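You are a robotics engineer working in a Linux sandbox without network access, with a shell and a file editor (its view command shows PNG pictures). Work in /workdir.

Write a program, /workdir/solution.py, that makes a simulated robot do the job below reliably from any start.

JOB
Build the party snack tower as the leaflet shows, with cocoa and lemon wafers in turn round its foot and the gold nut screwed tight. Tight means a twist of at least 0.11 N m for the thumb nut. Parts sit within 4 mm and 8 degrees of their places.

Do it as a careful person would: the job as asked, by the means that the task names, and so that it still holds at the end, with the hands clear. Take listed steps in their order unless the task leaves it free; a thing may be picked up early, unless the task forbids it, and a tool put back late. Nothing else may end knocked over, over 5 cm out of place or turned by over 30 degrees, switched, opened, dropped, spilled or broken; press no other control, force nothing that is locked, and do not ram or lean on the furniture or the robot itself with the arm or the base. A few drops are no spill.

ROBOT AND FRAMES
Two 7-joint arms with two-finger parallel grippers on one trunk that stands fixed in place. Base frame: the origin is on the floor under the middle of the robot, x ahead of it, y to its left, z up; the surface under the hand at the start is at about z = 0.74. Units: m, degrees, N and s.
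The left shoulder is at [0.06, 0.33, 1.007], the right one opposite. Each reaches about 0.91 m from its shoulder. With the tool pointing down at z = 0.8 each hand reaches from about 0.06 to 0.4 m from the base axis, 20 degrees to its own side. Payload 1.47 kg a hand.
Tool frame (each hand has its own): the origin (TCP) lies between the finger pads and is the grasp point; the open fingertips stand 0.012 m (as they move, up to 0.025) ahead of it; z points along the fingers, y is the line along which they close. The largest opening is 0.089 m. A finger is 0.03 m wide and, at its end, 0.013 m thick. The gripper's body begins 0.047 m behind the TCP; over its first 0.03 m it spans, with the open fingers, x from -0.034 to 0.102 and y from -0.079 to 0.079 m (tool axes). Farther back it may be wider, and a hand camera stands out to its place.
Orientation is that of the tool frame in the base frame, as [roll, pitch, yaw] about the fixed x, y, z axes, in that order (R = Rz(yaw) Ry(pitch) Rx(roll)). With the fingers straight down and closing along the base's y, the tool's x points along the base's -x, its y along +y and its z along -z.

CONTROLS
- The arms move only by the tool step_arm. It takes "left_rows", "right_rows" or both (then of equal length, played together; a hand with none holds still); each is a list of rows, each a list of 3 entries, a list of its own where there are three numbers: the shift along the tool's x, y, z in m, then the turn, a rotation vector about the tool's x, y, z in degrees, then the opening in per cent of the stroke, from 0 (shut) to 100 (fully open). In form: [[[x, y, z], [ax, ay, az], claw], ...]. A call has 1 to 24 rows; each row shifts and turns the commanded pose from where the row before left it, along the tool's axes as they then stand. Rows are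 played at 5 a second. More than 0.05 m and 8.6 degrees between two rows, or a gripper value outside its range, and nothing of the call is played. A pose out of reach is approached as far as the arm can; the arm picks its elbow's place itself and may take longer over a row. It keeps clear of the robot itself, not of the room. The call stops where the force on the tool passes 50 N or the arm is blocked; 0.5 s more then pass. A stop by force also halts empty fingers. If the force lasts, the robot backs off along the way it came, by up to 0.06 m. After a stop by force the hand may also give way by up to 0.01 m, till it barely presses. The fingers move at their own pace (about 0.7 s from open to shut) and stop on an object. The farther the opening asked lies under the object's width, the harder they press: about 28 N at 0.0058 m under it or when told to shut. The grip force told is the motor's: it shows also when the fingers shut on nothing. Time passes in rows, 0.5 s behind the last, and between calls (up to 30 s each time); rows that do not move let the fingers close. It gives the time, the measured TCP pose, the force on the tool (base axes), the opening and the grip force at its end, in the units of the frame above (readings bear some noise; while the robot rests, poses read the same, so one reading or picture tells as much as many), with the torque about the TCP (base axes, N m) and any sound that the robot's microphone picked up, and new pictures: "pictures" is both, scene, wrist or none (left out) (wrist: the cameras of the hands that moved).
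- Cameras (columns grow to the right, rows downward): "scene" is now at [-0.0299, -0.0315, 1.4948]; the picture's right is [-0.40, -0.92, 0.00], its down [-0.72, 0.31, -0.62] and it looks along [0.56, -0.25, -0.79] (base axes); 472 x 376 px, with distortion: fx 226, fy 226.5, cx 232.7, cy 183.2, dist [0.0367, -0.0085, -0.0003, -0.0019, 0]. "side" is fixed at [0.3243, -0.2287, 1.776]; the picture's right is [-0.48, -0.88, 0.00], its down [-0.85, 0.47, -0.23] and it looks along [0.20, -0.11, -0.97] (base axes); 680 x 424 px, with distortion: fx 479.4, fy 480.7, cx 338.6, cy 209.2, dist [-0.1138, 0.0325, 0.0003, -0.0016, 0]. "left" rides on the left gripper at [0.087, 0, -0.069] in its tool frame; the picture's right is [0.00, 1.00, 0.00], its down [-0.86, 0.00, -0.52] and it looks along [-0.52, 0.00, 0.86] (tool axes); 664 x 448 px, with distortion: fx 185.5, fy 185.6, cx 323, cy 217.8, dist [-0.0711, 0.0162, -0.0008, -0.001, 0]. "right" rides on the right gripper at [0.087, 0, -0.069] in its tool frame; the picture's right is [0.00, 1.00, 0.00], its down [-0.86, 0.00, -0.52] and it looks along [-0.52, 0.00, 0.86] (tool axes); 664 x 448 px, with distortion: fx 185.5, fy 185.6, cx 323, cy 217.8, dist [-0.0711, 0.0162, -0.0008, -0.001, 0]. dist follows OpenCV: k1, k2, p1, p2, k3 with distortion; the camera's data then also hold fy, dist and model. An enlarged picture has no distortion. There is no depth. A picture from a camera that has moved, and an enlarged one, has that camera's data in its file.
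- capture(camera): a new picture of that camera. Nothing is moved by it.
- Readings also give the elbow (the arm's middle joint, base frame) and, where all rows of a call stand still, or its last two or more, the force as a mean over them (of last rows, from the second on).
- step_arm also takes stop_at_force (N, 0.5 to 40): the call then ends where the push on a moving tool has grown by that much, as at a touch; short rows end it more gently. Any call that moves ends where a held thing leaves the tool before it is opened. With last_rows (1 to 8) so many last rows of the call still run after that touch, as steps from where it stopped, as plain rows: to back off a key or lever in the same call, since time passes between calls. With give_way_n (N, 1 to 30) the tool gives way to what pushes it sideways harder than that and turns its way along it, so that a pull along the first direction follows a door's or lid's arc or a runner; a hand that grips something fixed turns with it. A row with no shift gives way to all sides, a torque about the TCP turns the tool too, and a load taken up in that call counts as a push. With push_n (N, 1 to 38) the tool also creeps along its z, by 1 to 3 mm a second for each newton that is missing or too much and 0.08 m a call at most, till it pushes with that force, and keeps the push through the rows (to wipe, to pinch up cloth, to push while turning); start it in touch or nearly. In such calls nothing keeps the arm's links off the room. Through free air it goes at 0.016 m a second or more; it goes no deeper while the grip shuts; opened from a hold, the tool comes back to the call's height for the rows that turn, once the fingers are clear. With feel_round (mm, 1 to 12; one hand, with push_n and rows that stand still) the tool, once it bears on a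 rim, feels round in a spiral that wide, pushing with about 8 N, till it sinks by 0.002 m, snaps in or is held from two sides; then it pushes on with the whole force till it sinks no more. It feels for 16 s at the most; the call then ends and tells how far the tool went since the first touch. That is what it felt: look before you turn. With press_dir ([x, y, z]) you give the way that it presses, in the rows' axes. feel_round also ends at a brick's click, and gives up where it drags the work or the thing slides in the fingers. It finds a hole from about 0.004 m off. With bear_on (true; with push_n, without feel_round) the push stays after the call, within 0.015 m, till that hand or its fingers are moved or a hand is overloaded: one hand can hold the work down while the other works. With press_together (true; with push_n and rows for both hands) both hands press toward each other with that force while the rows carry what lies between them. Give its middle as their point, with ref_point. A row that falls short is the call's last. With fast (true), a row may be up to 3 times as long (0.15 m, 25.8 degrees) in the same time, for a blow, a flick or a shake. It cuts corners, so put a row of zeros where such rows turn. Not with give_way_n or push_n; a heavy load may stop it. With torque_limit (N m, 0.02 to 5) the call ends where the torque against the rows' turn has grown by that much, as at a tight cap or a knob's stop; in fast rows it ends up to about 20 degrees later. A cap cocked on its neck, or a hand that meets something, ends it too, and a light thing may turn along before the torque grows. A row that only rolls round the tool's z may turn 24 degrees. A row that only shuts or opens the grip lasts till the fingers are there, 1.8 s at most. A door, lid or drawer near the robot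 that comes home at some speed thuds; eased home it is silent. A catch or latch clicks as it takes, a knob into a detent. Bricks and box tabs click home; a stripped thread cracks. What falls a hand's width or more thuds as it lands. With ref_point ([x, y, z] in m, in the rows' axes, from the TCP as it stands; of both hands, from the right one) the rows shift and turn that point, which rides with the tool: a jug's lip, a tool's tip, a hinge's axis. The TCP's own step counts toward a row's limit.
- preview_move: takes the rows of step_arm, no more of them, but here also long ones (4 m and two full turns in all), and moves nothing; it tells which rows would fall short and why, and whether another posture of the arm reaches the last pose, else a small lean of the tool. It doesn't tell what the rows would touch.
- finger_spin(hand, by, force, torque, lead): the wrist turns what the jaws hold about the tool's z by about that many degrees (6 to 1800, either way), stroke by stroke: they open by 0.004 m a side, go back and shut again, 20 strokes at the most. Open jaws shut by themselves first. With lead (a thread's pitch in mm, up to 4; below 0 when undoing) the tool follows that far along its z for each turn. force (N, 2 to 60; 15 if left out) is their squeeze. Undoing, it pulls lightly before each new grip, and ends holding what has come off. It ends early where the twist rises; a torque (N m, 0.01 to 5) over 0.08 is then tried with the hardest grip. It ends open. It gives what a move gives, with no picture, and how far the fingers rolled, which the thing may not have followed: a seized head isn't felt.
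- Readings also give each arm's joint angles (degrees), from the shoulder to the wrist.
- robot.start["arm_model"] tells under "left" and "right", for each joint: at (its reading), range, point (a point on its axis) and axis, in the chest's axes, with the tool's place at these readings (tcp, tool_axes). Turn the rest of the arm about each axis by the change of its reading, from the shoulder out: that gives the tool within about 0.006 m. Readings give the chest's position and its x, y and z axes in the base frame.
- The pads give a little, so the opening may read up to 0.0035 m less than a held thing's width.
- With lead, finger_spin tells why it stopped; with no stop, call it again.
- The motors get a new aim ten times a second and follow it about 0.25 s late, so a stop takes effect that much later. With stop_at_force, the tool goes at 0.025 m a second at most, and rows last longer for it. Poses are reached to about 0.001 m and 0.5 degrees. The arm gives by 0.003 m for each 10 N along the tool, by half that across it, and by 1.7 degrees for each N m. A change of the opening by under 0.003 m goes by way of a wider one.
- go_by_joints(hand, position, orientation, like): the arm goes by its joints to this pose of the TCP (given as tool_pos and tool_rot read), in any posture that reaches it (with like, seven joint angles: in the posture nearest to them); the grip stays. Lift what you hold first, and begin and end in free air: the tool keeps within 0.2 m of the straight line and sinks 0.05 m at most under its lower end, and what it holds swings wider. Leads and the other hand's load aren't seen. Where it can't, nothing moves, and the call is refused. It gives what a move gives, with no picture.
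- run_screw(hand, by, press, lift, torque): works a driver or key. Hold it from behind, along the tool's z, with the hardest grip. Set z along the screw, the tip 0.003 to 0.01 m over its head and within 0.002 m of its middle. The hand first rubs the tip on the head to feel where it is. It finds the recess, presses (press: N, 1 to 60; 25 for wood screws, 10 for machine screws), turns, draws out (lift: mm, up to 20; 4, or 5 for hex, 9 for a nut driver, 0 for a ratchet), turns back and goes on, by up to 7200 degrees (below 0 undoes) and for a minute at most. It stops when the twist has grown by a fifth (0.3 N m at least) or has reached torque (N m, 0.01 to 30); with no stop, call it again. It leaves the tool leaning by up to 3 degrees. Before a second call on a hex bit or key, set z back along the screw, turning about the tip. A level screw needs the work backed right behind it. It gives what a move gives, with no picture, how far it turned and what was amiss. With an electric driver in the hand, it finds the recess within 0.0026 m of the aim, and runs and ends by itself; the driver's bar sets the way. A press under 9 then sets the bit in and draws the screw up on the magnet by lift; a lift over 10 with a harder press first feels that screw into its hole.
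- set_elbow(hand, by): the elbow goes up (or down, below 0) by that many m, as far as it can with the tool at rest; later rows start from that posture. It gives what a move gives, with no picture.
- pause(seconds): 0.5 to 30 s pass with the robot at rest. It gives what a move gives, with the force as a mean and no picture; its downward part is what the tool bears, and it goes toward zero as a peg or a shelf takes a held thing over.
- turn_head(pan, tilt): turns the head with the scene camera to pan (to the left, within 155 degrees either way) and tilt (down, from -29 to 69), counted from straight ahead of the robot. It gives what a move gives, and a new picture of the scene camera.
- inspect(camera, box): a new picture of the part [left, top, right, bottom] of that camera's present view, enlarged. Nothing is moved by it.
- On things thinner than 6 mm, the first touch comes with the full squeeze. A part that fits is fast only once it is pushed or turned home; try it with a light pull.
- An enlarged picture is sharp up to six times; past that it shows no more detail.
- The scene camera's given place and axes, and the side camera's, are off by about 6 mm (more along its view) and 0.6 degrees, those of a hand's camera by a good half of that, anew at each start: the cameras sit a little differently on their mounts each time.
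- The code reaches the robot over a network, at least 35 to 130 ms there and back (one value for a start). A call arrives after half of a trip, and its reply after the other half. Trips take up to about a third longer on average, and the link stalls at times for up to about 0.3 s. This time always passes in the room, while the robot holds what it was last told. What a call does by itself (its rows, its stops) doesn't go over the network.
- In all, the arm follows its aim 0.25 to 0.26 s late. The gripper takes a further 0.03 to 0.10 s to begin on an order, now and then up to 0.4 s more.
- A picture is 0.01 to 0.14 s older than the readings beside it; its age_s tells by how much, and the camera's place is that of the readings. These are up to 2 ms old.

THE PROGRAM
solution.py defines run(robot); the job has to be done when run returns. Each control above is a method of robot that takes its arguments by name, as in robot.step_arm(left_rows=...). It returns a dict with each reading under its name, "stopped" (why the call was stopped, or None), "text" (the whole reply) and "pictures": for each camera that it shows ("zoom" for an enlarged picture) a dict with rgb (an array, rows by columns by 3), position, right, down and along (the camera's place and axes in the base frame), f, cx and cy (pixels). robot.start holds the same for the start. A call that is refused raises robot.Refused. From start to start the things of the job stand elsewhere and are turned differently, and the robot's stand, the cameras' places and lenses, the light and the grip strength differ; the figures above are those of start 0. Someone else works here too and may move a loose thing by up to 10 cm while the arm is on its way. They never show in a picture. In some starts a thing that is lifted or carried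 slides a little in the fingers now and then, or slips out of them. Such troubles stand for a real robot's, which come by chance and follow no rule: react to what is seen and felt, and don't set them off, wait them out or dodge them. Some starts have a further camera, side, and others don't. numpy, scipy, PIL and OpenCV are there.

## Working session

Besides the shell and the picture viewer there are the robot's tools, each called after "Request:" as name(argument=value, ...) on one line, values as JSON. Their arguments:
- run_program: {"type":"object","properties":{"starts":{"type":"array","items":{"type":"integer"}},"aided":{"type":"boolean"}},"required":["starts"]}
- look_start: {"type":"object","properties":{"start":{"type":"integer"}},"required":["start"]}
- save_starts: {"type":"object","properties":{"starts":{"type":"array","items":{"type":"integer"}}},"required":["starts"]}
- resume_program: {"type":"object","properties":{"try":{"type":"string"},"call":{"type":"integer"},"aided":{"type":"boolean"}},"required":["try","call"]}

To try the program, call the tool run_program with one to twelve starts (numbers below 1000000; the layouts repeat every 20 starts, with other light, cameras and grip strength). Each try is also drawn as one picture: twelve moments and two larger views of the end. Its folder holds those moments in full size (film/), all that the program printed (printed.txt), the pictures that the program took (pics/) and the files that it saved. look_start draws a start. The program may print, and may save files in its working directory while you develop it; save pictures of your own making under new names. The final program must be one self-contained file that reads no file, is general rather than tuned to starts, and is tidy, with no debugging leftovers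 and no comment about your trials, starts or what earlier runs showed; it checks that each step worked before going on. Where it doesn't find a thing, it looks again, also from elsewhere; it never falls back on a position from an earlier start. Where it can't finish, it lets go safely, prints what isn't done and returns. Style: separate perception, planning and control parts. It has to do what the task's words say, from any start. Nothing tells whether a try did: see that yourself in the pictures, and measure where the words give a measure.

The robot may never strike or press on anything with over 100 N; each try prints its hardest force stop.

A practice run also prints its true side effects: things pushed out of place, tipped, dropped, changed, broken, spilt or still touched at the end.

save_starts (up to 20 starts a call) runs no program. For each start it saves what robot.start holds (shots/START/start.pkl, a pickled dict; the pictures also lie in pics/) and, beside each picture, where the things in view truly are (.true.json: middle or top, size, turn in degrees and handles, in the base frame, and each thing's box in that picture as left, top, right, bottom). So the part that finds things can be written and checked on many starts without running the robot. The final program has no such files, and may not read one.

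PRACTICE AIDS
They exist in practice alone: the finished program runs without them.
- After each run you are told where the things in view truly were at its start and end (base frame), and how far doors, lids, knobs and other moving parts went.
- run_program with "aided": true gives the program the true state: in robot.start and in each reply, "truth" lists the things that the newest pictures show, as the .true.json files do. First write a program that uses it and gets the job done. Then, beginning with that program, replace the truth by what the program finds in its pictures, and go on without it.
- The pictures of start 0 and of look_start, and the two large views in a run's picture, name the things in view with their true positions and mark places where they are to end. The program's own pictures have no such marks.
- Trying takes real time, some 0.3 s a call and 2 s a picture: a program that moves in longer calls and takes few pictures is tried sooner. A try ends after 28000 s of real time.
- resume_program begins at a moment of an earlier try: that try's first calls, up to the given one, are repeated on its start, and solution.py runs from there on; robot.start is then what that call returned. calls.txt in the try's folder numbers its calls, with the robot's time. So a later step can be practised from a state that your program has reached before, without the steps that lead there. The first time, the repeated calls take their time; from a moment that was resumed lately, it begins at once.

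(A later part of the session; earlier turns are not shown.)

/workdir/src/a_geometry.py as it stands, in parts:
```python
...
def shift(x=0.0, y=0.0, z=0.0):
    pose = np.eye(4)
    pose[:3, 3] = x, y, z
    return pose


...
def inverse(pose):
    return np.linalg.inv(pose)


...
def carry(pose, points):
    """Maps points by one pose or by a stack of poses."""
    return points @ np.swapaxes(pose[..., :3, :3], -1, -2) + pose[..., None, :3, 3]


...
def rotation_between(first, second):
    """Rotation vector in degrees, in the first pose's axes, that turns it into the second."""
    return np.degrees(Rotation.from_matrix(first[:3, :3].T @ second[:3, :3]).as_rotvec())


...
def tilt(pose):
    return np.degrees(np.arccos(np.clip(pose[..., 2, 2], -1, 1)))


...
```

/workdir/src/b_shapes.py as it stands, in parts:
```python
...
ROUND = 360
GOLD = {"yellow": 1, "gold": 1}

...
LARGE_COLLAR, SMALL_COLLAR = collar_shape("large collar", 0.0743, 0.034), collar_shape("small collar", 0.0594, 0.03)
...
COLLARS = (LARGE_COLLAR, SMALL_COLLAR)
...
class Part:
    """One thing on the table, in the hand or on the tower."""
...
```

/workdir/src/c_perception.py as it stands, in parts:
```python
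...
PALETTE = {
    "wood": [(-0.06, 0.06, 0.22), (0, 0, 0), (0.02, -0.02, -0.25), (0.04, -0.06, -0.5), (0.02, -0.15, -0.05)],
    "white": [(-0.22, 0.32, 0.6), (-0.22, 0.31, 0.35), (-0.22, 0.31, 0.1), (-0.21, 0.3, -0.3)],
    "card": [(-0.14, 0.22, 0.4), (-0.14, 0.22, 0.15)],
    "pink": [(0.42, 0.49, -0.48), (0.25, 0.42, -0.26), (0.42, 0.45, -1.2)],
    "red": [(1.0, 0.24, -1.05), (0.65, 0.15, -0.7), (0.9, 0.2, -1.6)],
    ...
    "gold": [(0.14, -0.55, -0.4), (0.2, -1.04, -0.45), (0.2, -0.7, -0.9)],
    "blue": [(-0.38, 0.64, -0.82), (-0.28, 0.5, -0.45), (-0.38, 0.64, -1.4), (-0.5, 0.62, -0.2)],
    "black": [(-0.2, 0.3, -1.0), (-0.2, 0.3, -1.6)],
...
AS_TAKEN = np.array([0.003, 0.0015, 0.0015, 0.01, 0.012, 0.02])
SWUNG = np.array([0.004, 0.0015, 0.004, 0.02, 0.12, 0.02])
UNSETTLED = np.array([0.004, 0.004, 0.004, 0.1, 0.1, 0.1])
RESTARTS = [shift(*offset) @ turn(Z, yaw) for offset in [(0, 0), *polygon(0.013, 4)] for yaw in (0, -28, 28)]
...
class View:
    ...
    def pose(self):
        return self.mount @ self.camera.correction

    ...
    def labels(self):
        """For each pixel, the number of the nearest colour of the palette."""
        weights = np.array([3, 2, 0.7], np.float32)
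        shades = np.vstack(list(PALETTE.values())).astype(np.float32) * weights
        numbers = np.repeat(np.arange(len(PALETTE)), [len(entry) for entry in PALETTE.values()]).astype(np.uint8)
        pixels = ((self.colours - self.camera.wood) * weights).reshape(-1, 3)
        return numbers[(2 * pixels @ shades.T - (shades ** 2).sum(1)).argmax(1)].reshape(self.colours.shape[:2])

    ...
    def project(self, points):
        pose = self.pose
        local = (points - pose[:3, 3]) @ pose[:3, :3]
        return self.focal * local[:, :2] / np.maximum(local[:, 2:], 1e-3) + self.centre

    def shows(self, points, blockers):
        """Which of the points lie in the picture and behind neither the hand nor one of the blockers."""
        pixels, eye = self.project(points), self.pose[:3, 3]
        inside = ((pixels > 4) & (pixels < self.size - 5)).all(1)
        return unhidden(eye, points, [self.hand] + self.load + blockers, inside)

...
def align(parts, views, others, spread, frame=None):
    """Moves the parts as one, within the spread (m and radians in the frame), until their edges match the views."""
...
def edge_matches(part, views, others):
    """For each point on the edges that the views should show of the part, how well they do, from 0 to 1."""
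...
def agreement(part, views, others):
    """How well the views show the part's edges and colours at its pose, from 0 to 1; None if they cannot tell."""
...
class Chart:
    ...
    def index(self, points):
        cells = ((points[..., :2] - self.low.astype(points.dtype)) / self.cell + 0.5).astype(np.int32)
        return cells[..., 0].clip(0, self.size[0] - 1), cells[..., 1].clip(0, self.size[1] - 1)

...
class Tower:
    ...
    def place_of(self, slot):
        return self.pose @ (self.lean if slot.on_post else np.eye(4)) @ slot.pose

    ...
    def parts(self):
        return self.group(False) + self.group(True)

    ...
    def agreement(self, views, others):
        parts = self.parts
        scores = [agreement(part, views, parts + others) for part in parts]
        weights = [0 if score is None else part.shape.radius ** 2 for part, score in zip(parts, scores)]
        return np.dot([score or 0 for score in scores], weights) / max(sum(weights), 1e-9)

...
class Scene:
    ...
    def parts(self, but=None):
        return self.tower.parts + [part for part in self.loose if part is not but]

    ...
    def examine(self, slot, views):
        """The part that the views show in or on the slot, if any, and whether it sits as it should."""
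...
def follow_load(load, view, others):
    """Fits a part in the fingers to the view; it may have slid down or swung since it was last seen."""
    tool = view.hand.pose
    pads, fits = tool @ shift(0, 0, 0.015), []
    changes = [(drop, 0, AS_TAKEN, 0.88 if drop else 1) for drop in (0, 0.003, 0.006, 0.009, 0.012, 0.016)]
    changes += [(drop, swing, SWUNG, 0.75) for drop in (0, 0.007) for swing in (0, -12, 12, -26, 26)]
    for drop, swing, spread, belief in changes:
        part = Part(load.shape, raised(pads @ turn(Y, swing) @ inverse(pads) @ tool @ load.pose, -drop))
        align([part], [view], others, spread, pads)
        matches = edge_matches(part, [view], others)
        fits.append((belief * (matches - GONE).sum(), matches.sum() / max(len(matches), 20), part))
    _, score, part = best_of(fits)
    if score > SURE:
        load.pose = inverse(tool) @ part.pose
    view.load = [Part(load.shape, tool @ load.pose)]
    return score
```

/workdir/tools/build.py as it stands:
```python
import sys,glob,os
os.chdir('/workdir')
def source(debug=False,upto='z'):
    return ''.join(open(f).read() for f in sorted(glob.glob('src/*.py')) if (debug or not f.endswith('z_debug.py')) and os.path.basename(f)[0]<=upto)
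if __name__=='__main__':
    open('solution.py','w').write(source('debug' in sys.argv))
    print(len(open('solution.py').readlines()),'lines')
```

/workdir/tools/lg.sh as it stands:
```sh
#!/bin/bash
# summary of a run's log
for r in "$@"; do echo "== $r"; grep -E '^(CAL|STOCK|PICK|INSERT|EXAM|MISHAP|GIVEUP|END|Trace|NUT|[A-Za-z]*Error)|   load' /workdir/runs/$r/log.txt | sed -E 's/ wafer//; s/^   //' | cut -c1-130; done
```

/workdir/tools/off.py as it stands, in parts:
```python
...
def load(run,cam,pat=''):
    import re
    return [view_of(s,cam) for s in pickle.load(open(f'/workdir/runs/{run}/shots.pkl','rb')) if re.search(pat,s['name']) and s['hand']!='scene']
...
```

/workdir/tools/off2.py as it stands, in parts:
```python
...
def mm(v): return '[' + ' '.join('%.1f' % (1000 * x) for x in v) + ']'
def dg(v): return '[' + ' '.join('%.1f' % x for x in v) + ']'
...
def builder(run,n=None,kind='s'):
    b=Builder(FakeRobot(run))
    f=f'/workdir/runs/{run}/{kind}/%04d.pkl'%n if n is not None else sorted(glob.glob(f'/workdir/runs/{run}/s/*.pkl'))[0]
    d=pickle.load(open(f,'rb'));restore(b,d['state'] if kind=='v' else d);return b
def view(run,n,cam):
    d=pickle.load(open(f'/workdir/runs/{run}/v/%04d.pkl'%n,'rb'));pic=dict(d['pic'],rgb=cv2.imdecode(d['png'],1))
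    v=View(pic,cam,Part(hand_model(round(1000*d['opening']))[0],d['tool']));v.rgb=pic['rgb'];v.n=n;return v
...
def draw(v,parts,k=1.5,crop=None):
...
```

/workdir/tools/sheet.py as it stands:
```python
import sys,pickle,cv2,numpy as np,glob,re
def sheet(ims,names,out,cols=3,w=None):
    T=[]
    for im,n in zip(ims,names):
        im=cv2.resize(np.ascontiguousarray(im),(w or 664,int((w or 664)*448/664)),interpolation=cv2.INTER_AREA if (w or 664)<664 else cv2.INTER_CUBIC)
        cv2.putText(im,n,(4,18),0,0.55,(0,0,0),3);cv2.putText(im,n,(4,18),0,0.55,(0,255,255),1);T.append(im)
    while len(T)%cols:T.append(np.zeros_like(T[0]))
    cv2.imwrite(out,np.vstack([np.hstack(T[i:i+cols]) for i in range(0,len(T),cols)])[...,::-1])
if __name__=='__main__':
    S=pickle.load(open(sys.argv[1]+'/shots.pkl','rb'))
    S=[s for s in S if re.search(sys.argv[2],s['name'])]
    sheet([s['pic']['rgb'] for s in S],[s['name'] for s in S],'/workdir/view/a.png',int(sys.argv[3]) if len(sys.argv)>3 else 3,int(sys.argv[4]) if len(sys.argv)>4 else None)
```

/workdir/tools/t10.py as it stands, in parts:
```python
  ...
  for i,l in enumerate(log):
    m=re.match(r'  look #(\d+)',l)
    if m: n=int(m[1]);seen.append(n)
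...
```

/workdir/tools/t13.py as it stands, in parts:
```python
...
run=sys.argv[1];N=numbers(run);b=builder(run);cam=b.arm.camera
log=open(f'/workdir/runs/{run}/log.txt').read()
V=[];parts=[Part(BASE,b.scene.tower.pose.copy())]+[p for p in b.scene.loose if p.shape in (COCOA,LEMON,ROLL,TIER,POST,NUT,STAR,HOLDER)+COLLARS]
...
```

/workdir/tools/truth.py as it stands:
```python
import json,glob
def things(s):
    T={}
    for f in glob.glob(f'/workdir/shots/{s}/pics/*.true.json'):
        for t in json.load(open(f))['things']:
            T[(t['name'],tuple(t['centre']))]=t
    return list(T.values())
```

```bash
cd /workdir; for r in 017_start0 017_start9; do tools/lg.sh $r | sed '/does not sit right/q' | grep -v '^CAL' | sed -E 's/^PICK (.....).*tool.* y(.*) t(.*)\) w.*/\nP \1 y\2 t\3/; s/^load ([0-9]+) moved/L\1/; s/INSERT [a-z ]*/I /; s/EXAM [a-z ]*/E /' | tr '\n' ' ' | sed 's/ P /\nP /g'; echo; done; grep -h -A3 'fits large' runs/017_start0/log.txt | sed -n 5,16p | cut -c1-120; grep -c REFUSED runs/017*/log.txt
```

```text
== 017_start0 STOCK missing ['upper tier'] E  STOCK missing [] 
P post  y-149.0 t180.0 L60 [-0.3 0.2 -0.1] [0.3 -0.1 -0.0] L66 [0.6 0.5 0.3] [0.0 0.2 0.0] I True calls 4 [-1.1 -0.3 0.8] E True [-0.3 -0.6 -0.3] tilt 0.8 
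P cocoa y114.8 t165.0 L80 [0.2 -0.0 0.3] [0.0 -0.1 -0.1] L78 [0.1 0.3 -0.0] [0.1 0.0 -0.3] I True calls 6 [0.7 -0.7 0.2] E True [-0.2 0.0 0.5] tilt 0.2 
P cocoa y-59.8 t165.0 L82 [-1.1 0.6 0.3] [0.1 -0.2 -0.1] L82 [-0.1 0.1 0.6] [0.1 0.1 -0.1] I True calls 4 [-0.3 -0.5 -0.1] E True [0.0 0.2 -0.1] tilt 1.1 
P cocoa y-99.5 t165.0 L77 [-0.1 0.2 0.2] [0.1 -0.1 -0.1] L86 [-0.2 0.3 0.1] [0.1 -0.2 -0.3] I True calls 4 [-0.8 -0.2 0.2] E True [-0.9 0.5 -1.3] tilt 1.0 
P lemon y-80.5 t180.0 L85 [-0.4 0.0 0.7] [-0.1 0.2 -0.1] L86 [-0.2 -0.0 -0.2] [0.0 -0.0 0.1] I True calls 7 [0.4 -0.4 -0.2] E True [-0.2 0.1 0.8] tilt 0.9 
P lemon y22.4 t180.0 L80 [-0.2 0.2 0.1] [0.0 -0.1 -0.1] L75 [0.4 0.1 -0.1] [-0.1 0.0 -0.1] I True calls 7 [-0.7 0.4 0.6] E True [0.7 0.1 0.5] tilt 1.4 
P lemon y-164.0 t165.0 L82 [-0.6 0.4 -0.2] [0.1 -0.2 -0.0] L82 [0.3 0.1 0.6] [-0.1 -0.1 0.0] I True calls 6 [0.8 -0.4 0.1] E True [-0.3 0.7 0.3] tilt 1.1 
P large y28.4 t161.0 L36 [0.0 0.0 0.0] [0.0 0.0 0.0] L34 [0.0 0.0 0.0] [0.0 0.0 0.0] I True calls 6 [0.2 -1.0 32.7] E False [-1.3 -1.3 10.4] tilt 8.5 E  MISHAP #286 the large collar does not sit right 
== 017_start9 STOCK missing [] 
P post  y150.5 t180.0 L71 [-0.3 0.4 0.8] [0.3 0.0 0.1] L65 [-0.0 0.1 -0.1] [0.1 -0.0 0.1] I True calls 4 [0.2 0.1 -0.4] E True [-0.4 -0.4 -0.5] tilt 0.7 
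P cocoa y-43.2 t165.0 L77 [0.3 0.6 0.3] [0.2 -0.2 -0.2] L83 [0.6 -0.1 0.1] [0.1 -0.3 -0.2] I True calls 4 [0.3 0.1 0.7] E True [0.2 0.5 0.3] tilt 1.5 
P lemon y14.6 t165.0 L77 [-1.1 -0.0 0.6] [0.1 0.0 -0.0] L81 [-0.0 -0.2 -0.3] [-0.0 0.1 -0.0] I True calls 4 [0.7 -0.8 0.6] E True [0.3 -1.0 1.1] tilt 0.4 
P cocoa y-88.4 t180.0 L83 [-0.8 0.0 6.4] [-0.0 0.2 -0.1] L84 [-0.1 0.1 0.0] [0.0 0.1 -0.0] I True calls 4 [-0.1 -0.2 -0.8] E True [-0.1 0.6 0.3] tilt 0.2 
P cocoa y-148.0 t180.0 L79 [0.2 -0.4 0.6] [-0.0 0.1 -0.1] L77 [-0.5 0.1 0.2] [0.0 0.1 -0.0] I True calls 4 [-0.5 -0.6 0.1] E True [-0.6 0.2 0.9] tilt 0.5 
P lemon y84.0 t180.0 L91 [-0.3 -0.6 0.6] [0.1 0.0 -0.1] L85 [0.1 0.1 0.0] [-0.0 0.0 0.1] I True calls 4 [-0.2 -0.3 0.4] E True [0.1 -0.2 1.0] tilt 1.0 
P lemon y38.1 t165.0 L81 [-0.2 -0.9 0.1] [-0.3 -0.2 0.2] L86 [0.6 0.1 0.3] [-0.1 -0.2 0.0] I True calls 6 [-0.4 0.6 0.3] E True [-0.3 0.7 0.4] tilt 0.9 
P large y30.3 t161.0 L44 [-1.1 -0.7 -2.5] [-1.3 -2.5 0.7] L43 [0.2 -0.2 1.4] [-0.5 0.2 0.6] I False calls 2 [0.8 -3.3 61.0] MISHAP #246 the large collar does not go in L55 [1.3 -0.1 -0.6] [-0.2 0.8 0.0] L83 [1.5 0.6 -0.3] [-0.2 0.4 -0.1] I False calls 2 [1.5 -3.4 60.7] MISHAP #258 the large collar does not go in L84 [-0.3 -0.6 0.1] [0.0 0.3 0.0] STOCK missing [] 
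P large y30.0 t161.0 L46 [0.5 -0.3 -1.4] [-1.1 -6.4 0.8] L38 [0.9 -0.5 -0.1] [-0.2 0.1 0.3] I False calls 2 [1.8 -2.2 61.8] MISHAP #292 the large collar does not go in L63 [2.5 0.5 -0.4] [-1.0 1.5 0.2] L84 [2.3 -0.4 -1.0] [-0.0 0.1 -0.5] I True calls 7 [0.4 -0.4 34.8] E False [-1.8 -1.0 12.0] tilt 9.5 E  MISHAP #323 the large collar does not sit right 
--
   fits large collar 65 34 34 33 27 15 12 11 7 (502.0 -242.8 762.4 y152.8 t8.5)
EXAM large collar False [-1.3 -1.3 10.4] tilt 8.5
  #277 t502 go_by z1.0120 e[0.1 0.5 1.3] r F[-1.2, 0.1, 0.4] Tz0.02 w0.0052 
  #278 t504 step_5 z0.9853 e[-0.9 -1.8 -0.4] r[0.2 0.0 0.1] F[0.2, -0.3, 0.3] Tz0.02 w0.0052 
--
   fits large collar 29 21 19 19 17 17 16 12 8 (502.4 -238.4 751.3 y32.6 t0.4)
EXAM large collar not seen
MISHAP #286 the large collar does not sit right
STATE 286 t514
--
   fits large collar 26 22 21 20 19 18 17 8 3 (502.5 -238.6 751.3 y32.5 t0.3)
runs/017_start0/log.txt:0
runs/017_start15/log.txt:0
runs/017_start6/log.txt:0
runs/017_start9/log.txt:0
```

```bash
cd /workdir && sed -n '/PICK large/,/does not sit right/p' runs/017_start0/log.txt | cut -c1-140 | head -48 | grep -v -E 'pause|tower'; sed -n '/PICK large/,/does not sit right/p' runs/017_start9/log.txt | grep -E 'look|load|INSERT' | tr '\n' ' ' | sed 's/moved[^l]*//g; s/  */ /g'
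```

```text
PICK large collar (479.4 -45.3 739.9 y-1.6 t0.0) tool (522.3 -107.7 789.0 y28.4 t161.0) w 0.002 True 0.7s
  #250 t453 go_by z0.9000 e[0.5 -0.1 0.5] r F[-0.2, 0.6, -0.4] Tz0.00 w0.0468 
  #251 t455 step_6 z0.8750 e[-0.4 0.3 0.5] r[0.0 0.2 -0.1] F[-0.6, -0.4, 0.2] Tz0.02 w0.0468 
  #252 t456 step_1 z0.8752 e[-0.3 0.4 0.7] r[0.0 0.2 -0.1] F[0.1, -0.4, 0.3] Tz-0.01 w0.0149 
  look #254 f266
   check lar:80(0.3) sma:--(0.0)
  #255 t458 step_1 z0.8749 e[0.7 -0.3 0.4] r[-0.2 -0.2 -0.1] F[-0.4, 0.2, 1.1] Tz0.00 w0.0149 
  #256 t463 step_18 z0.7886 e[0.7 -0.2 -0.4] r[-0.2 -0.2 -0.1] F[-0.5, 0.7, 0.0] Tz-0.01 w0.0149 
  #257 t464 step_1 z0.7885 e[0.8 -0.4 -0.5] r[-0.3 -0.2 -0.1] F[-0.2, 1.0, 0.1] Tz-0.05 w0.0028 
STATE 257 t464
  #258 t469 step_21 z1.0285 e[-1.3 -0.4 -0.5] r[-0.3 -0.2 -0.1] F[-0.8, -0.6, -0.2] Tz-0.01 w0.0028 
  #259 t472 go_by z1.0047 e[-0.1 -0.3 0.6] r F[-0.4, -0.3, 0.1] Tz-0.01 w0.0028 
  look #261 f246
   load 36 moved [0.0 0.0 0.0] [0.0 0.0 0.0]
  #262 t476 step_3 z1.0288 e[0.4 -1.7 -0.9] r[0.0 0.0 0.0] F[0.4, 1.3, 1.1] Tz0.03 w0.0028 
  #263 t477 go_by z0.9602 e[0.2 0.3 -0.0] r F[0.3, -1.3, -0.7] Tz0.00 w0.0028 
  #264 t481 step_16 z0.8816 e[0.5 -1.1 1.4] r[0.1 0.0 0.1] F[-0.3, 0.5, -0.1] Tz-0.01 w0.0028 
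  look #266 f302
   load 34 moved [0.0 0.0 0.0] [0.0 0.0 0.0]
SEAT (504.2 -237.8 751.9 y87.7 t0.0) tool (567.0 -195.3 800.5 y117.7 t161.0)
  #267 t485 step_2 z0.8798 e[0.2 -0.3 -0.7] r[-0.1 -0.0 -0.2] F[0.5, 0.4, -0.3] Tz-0.01 w0.0028 
  #268 t487 step_8 z0.8574 e[-0.5 -0.2 -1.1] r[-0.1 -0.0 -0.2] F[0.2, -0.7, 0.1] Tz-0.02 w0.0028 
  #270 t490 step_2 z0.8565 e[0.0 0.1 -0.0] r[-0.1 -0.0 -0.2] F[0.7, 0.6, -0.5] Tz0.01 w0.0028 
  #272 t494 step_12 z0.8332 e[0.7 -0.5 0.7] r[0.1 -0.0 0.3] F[0.2, 0.7, 0.9] Tz0.01 w0.0028 
INSERT large collar True calls 6 [0.2 -1.0 32.7]
  #273 t495 step_1 z0.8328 e[0.6 -0.6 0.3] r[0.1 0.1 0.3] F[0.5, -0.5, 0.4] Tz0.01 w0.0052 
  #274 t498 step_14 z0.9428 e[1.2 -1.0 0.3] r[0.1 0.1 0.3] F[0.7, 0.1, 0.0] Tz0.00 w0.0052 
  look #276 f322
   fits large collar 65 34 34 33 27 15 12 11 7 (502.0 -242.8 762.4 y152.8 t8.5)
EXAM large collar False [-1.3 -1.3 10.4] tilt 8.5
  #277 t502 go_by z1.0120 e[0.1 0.5 1.3] r F[-1.2, 0.1, 0.4] Tz0.02 w0.0052 
  #278 t504 step_5 z0.9853 e[-0.9 -1.8 -0.4] r[0.2 0.0 0.1] F[0.2, -0.3, 0.3] Tz0.02 w0.0052 
  look #280 f309
  #281 t508 go_by z0.9859 e[0.3 -0.5 0.2] r F[-0.6, -0.3, -0.5] Tz0.04 w0.0052 
  look #283 f374
  #284 t513 go_by z0.9861 e[0.3 -0.2 0.4] r F[0.2, 0.5, -0.9] Tz-0.02 w0.0052 
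 look #230 f268 look #239 f246 load 44 look #244 f308 load 43 large collar False calls 2 [0.8 -3.3 61.0] look #251 f246 load 55 look #256 f306 load 83 large collar False calls 2 [1.5 -3.4 60.7] look #263 f335 load 84 look #270 f258 look #273 f258 look #277 f267 look #285 f246 load 46 look #290 f312 load 38 large collar False calls 2 [1.8 -2.2 61.8] look #297 f246 load 63 look #302 f298 load 84 large collar True calls 7 [0.4 -0.4 34.8] look #313 f341 look #317 f309 look #320 f373 look #323 f310 
```

```bash
cd /workdir/tools && export OMP_NUM_THREADS=1; cat > t7.py <<'EOF'
from off2 import *
# run:n -> picture with the load (refitted) and the tower drawn
ims=[];names=[]
for a in sys.argv[2:]:
    run,n=a.split(':');n=int(n)
    b=builder(run,n,'v');v=view(run,n,b.arm.camera);L=b.arm.load
    if L: s=follow_load(L,v,b.scene.parts());print(s)
    ims.append(draw(v,[] if L else [Part(LARGE_COLLAR,b.scene.tower.place_of(b.steps[2][0]))] if 'c' in sys.argv[1] else b.scene.parts(),1.5));names.append(f'{run} {n}')
sheet(ims,names,'/workdir/view/a.png',3,600)
EOF
python3 t7.py c 017_start0:261 017_start0:266 017_start0:276 017_start0:280 017_start0:283 017_start9:239 017_start9:244 017_start9:256 017_start9:290
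```

```text
0.361060589823276
0.3440001357556785
0.4409522060807807
0.43206898763547014
0.8303135424915564
0.38254921798882796
```

View /workdir/view/a.png

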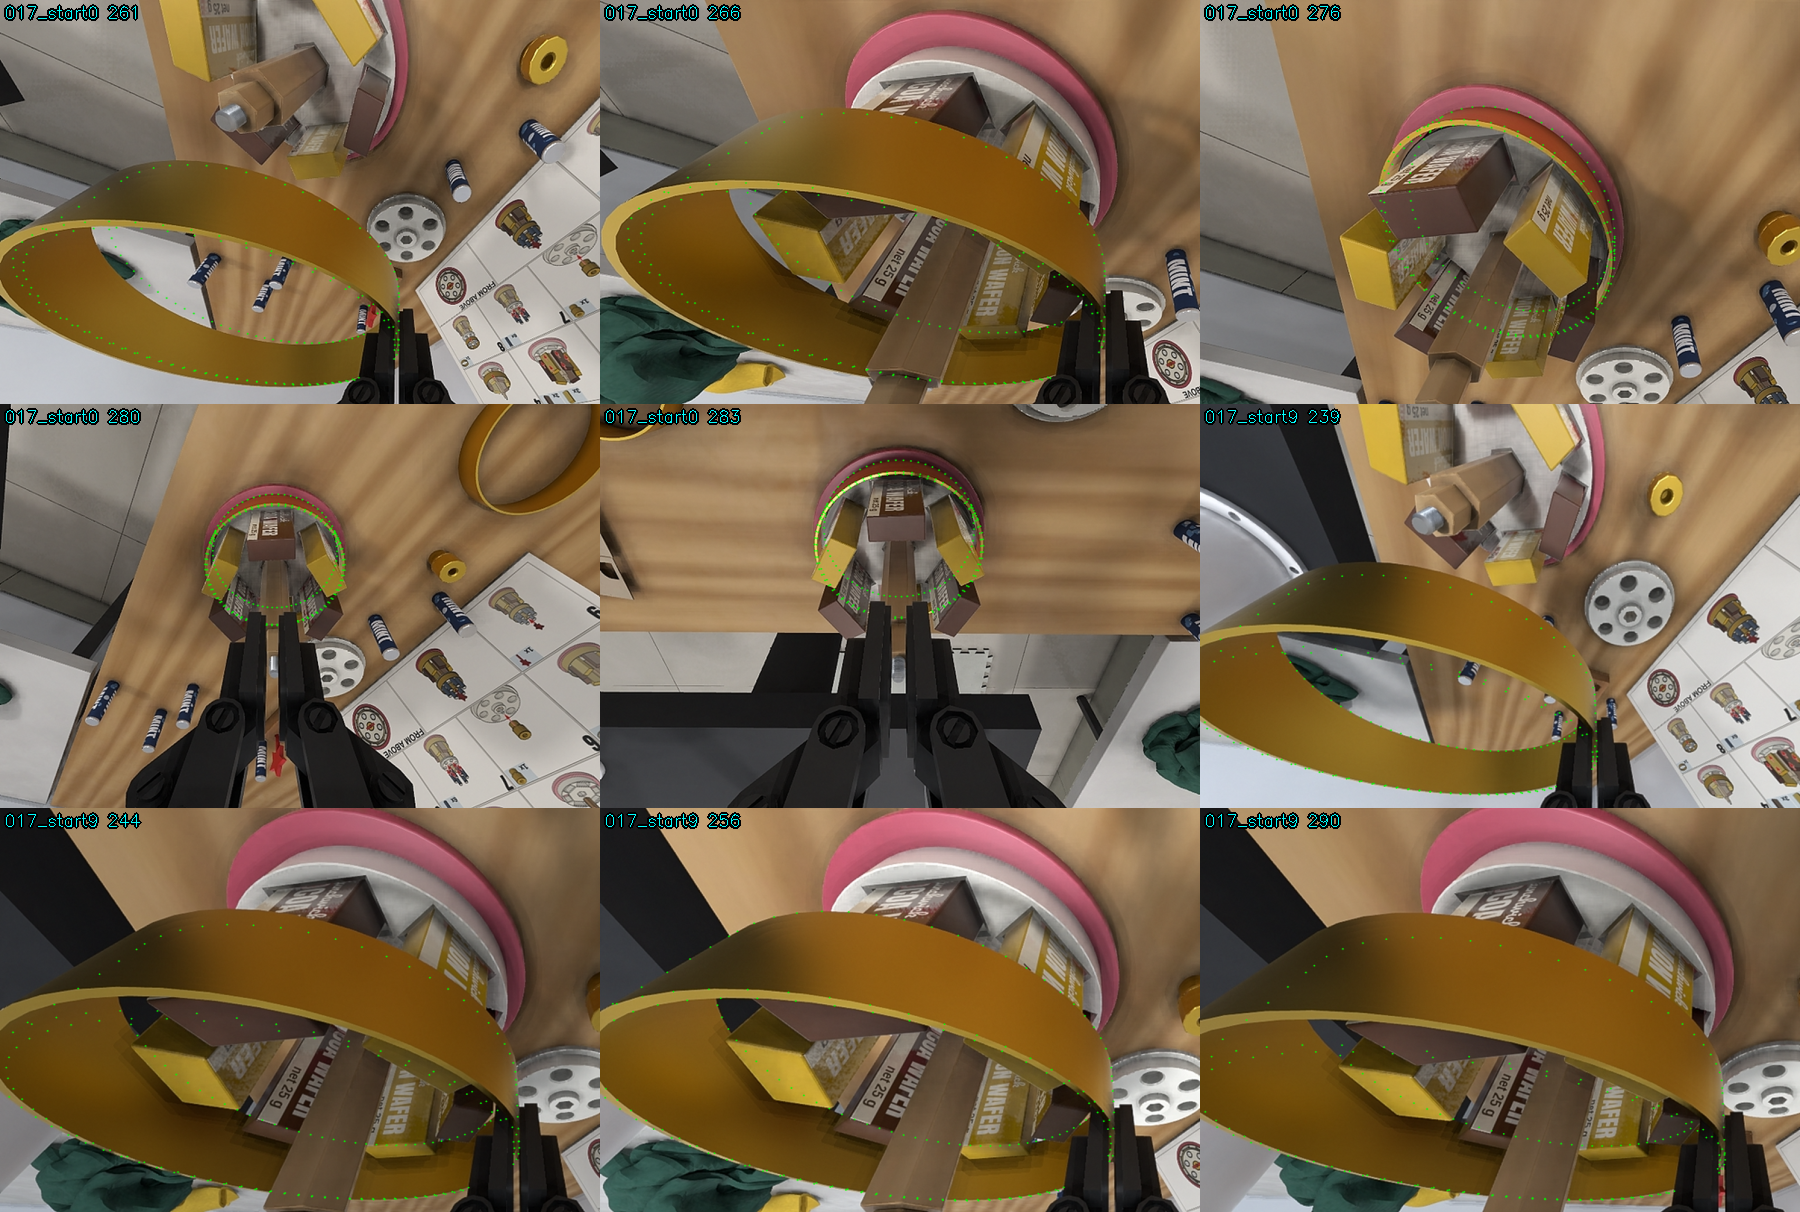

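```bash
cd /workdir && python3 - <<'EOF'
p='src/c_perception.py';s=open(p).read()
s=s.replace('''SWUNG = np.array([0.004, 0.0015, 0.004, 0.02, 0.12, 0.02])''','''SWUNG = np.array([0.004, 0.0015, 0.004, 0.02, 0.12, 0.02])
PINCHED = np.array([0.002, 0.001, 0.002, 0.05, 0.05, 0.07])''')
s=s.replace('''    pads, fits = tool @ shift(0, 0, 0.015), []
''','''    pads, fits = tool @ shift(0, 0, 0.02 if load.shape in COLLARS else 0.015), []
''')
s=s.replace('''        align([part], [view], others, spread, pads)
        matches = edge''','''        for share in (1, 0.3) if load.shape in COLLARS else (0,):
            align([part], [view], others, np.maximum(spread, share * PINCHED), pads)
        matches = edge''')
s=s.replace('''    "blue": [''','''    "copper": [(0.6, -0.6, -0.9), (0.45, -0.3, -0.7), (0.6, -0.4, -1.3)],
    "blue": [''')
open(p,'w').write(s)
p='src/b_shapes.py';s=open(p).read()
s=s.replace('GOLD = {"yellow": 1, "gold": 1}','GOLD = {"yellow": 1, "gold": 1, "copper": 1}')
open(p,'w').write(s)
EOF
cd tools; export OMP_NUM_THREADS=1; cat > t15.py <<'EOF'
from off2 import *
import re
for run in sys.argv[1:]:
    log=open(f'/workdir/runs/{run}/log.txt').read();i=log.rindex('INSERT large');ns=[int(x) for x in re.findall(r'look #(\d+)',log[i:])[:4]]
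    b=builder(run,ns[1],'v');V=[view(run,n,b.arm.camera) for n in ns];sl=b.steps[2][0]
    for vs in (V[:1],V[1:]):
        p,ok=b.scene.examine(sl,vs)
        if p:
            e=inverse(b.scene.tower.place_of(sl))@p.pose;oth=[q for q in b.scene.parts() if q.shape is not LARGE_COLLAR];print(run,ok,'%.2f %.2f'%(agreement(p,vs,oth),edge_matches(p,vs,oth).mean()),mm(e[:3,3]),tilt(e).round(1))
        else: print(run,'none')
    v=V[2];p=Part(LARGE_COLLAR,b.scene.tower.place_of(sl));c=carry(p.pose,p.shape.core);px=v.project(c[v.shows(c,oth)]).round().astype(int)
    lab=v.labels[px[:,1],px[:,0]];col=v.colours[px[:,1],px[:,0]]-v.camera.wood
    print({list(PALETTE)[k]:(int((lab==k).sum()),col[lab==k].mean(0).astype(float).round(2).tolist()) for k in set(lab)})
    j=log.index('PICK large');last=None;out=[]
    for n in [int(x) for x in re.findall(r'look #(\d+)',log[j:i])]:
        b=builder(run,n,'v');L=b.arm.load
        if L is None: last=None;continue
        if last is None: nom=last=L.pose.copy();out.append('|')
        L.pose=last;v=view(run,n,b.arm.camera);t=time.time();s=follow_load(L,v,b.scene.parts());last=L.pose
        out.append('#%d %d%s%s'%(n,100*s,mm((last-nom)[:3,3]),dg(rotation_between(inverse(nom),inverse(last)))))
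    print(*out,'%.1fs'%(time.time()-t))
EOF
python3 t15.py 017_start0 017_start9 > /tmp/a 2>&1 & python3 t15.py 017_start6 017_start15; wait; cat /tmp/a
```

```text
017_start6 True 0.85 0.85 [0.1 -0.0 -0.1] 0.0
017_start6 True 0.61 0.78 [-0.4 0.4 0.1] 0.3
{'wood': (21, [-0.0, -0.16, 0.1]), 'card': (2, [-0.15, 0.16, 0.2]), 'pink': (3, [0.32, 0.14, -0.32]), 'red': (8, [0.49, 0.07, -0.61]), 'brown': (2, [0.24, -0.2, -0.29]), 'cocoa': (2, [0.29, -0.02, -0.61]), 'yellow': (13, [-0.11, -0.22, 0.63]), 'gold': (3, [0.19, -0.4, -0.07]), 'copper': (14, [0.45, -0.15, -0.56])}
| #247 83[2.2 -0.3 -3.1][-2.5 -0.1 -0.5] #252 81[1.6 -0.2 -3.1][-2.4 -0.2 0.0] 2.2s
017_start15 True 0.89 0.89 [-0.1 0.4 0.1] 0.3
017_start15 True 0.66 0.82 [-0.5 0.2 -0.3] 0.3
{'wood': (21, [-0.02, -0.14, 0.19]), 'card': (2, [-0.18, 0.08, 0.32]), 'pink': (4, [0.38, 0.23, -0.45]), 'red': (4, [0.45, 0.05, -0.74]), 'brown': (2, [0.2, -0.23, -0.48]), 'cocoa': (4, [0.34, 0.02, -0.61]), 'yellow': (10, [-0.12, -0.17, 0.51]), 'gold': (2, [0.21, -0.45, -0.38]), 'copper': (17, [0.42, -0.11, -0.65])}
| #256 84[-0.0 0.7 -2.1][1.7 0.1 -0.3] #261 86[0.1 0.3 -2.3][1.8 0.1 -0.3] #268 84[0.1 0.3 -2.1][1.7 0.1 -0.3] #273 85[0.2 0.7 -2.5][1.8 0.1 -0.2] 2.1s
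017_start0 True 0.88 0.88 [-0.1 -0.0 -0.2] 0.1
017_start0 True 0.80 0.88 [-0.4 0.3 -0.5] 0.4
{'wood': (23, [-0.02, -0.14, 0.04]), 'card': (1, [-0.1, 0.24, -0.04]), 'pink': (1, [0.4, 0.23, -0.89]), 'red': (2, [0.47, 0.09, -0.8]), 'brown': (6, [0.14, 0.02, -0.45]), 'cocoa': (2, [0.16, 0.08, -0.36]), 'yellow': (8, [-0.12, -0.19, 0.55]), 'gold': (2, [0.17, -0.52, -0.38]), 'copper': (20, [0.47, -0.21, -0.84])}
| #261 86[1.7 -0.4 -3.4][-2.7 -0.2 -0.2] #266 83[1.7 0.0 -2.9][-2.4 -0.2 0.1] 2.4s
017_start9 True 0.89 0.89 [-0.3 0.1 0.2] 0.1
017_start9 True 0.60 0.77 [-0.9 1.0 -0.4] 0.2
{'wood': (16, [-0.05, -0.07, 0.15]), 'card': (8, [-0.18, 0.13, 0.45]), 'pink': (2, [0.37, 0.19, -0.85]), 'red': (3, [0.43, 0.09, -0.47]), 'brown': (2, [0.19, 0.08, -0.32]), 'cocoa': (9, [0.27, 0.13, -0.44]), 'yellow': (4, [-0.09, -0.25, 0.39]), 'gold': (3, [0.19, -0.4, -0.47]), 'copper': (18, [0.44, -0.16, -0.75])}
| #239 83[1.7 -0.7 -2.1][-2.5 -0.9 0.3] #244 83[2.1 -0.6 -1.9][-2.6 -1.0 0.3] #251 82[1.9 -0.7 -2.1][-2.5 -0.9 0.2] #256 83[1.9 -0.3 -2.0][-2.5 -1.0 0.3] #263 86[1.6 -1.0 -1.8][-2.4 -0.7 0.4] | #285 85[5.9 -0.7 -2.6][-2.6 -4.6 -0.6] #290 85[5.9 -1.0 -2.7][-2.8 -4.8 -0.7] #297 82[5.7 -0.5 -3.1][-2.9 -4.6 -0.9] #302 81[6.3 -0.7 -3.0][-3.1 -4.8 -1.2] 2.2s
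```

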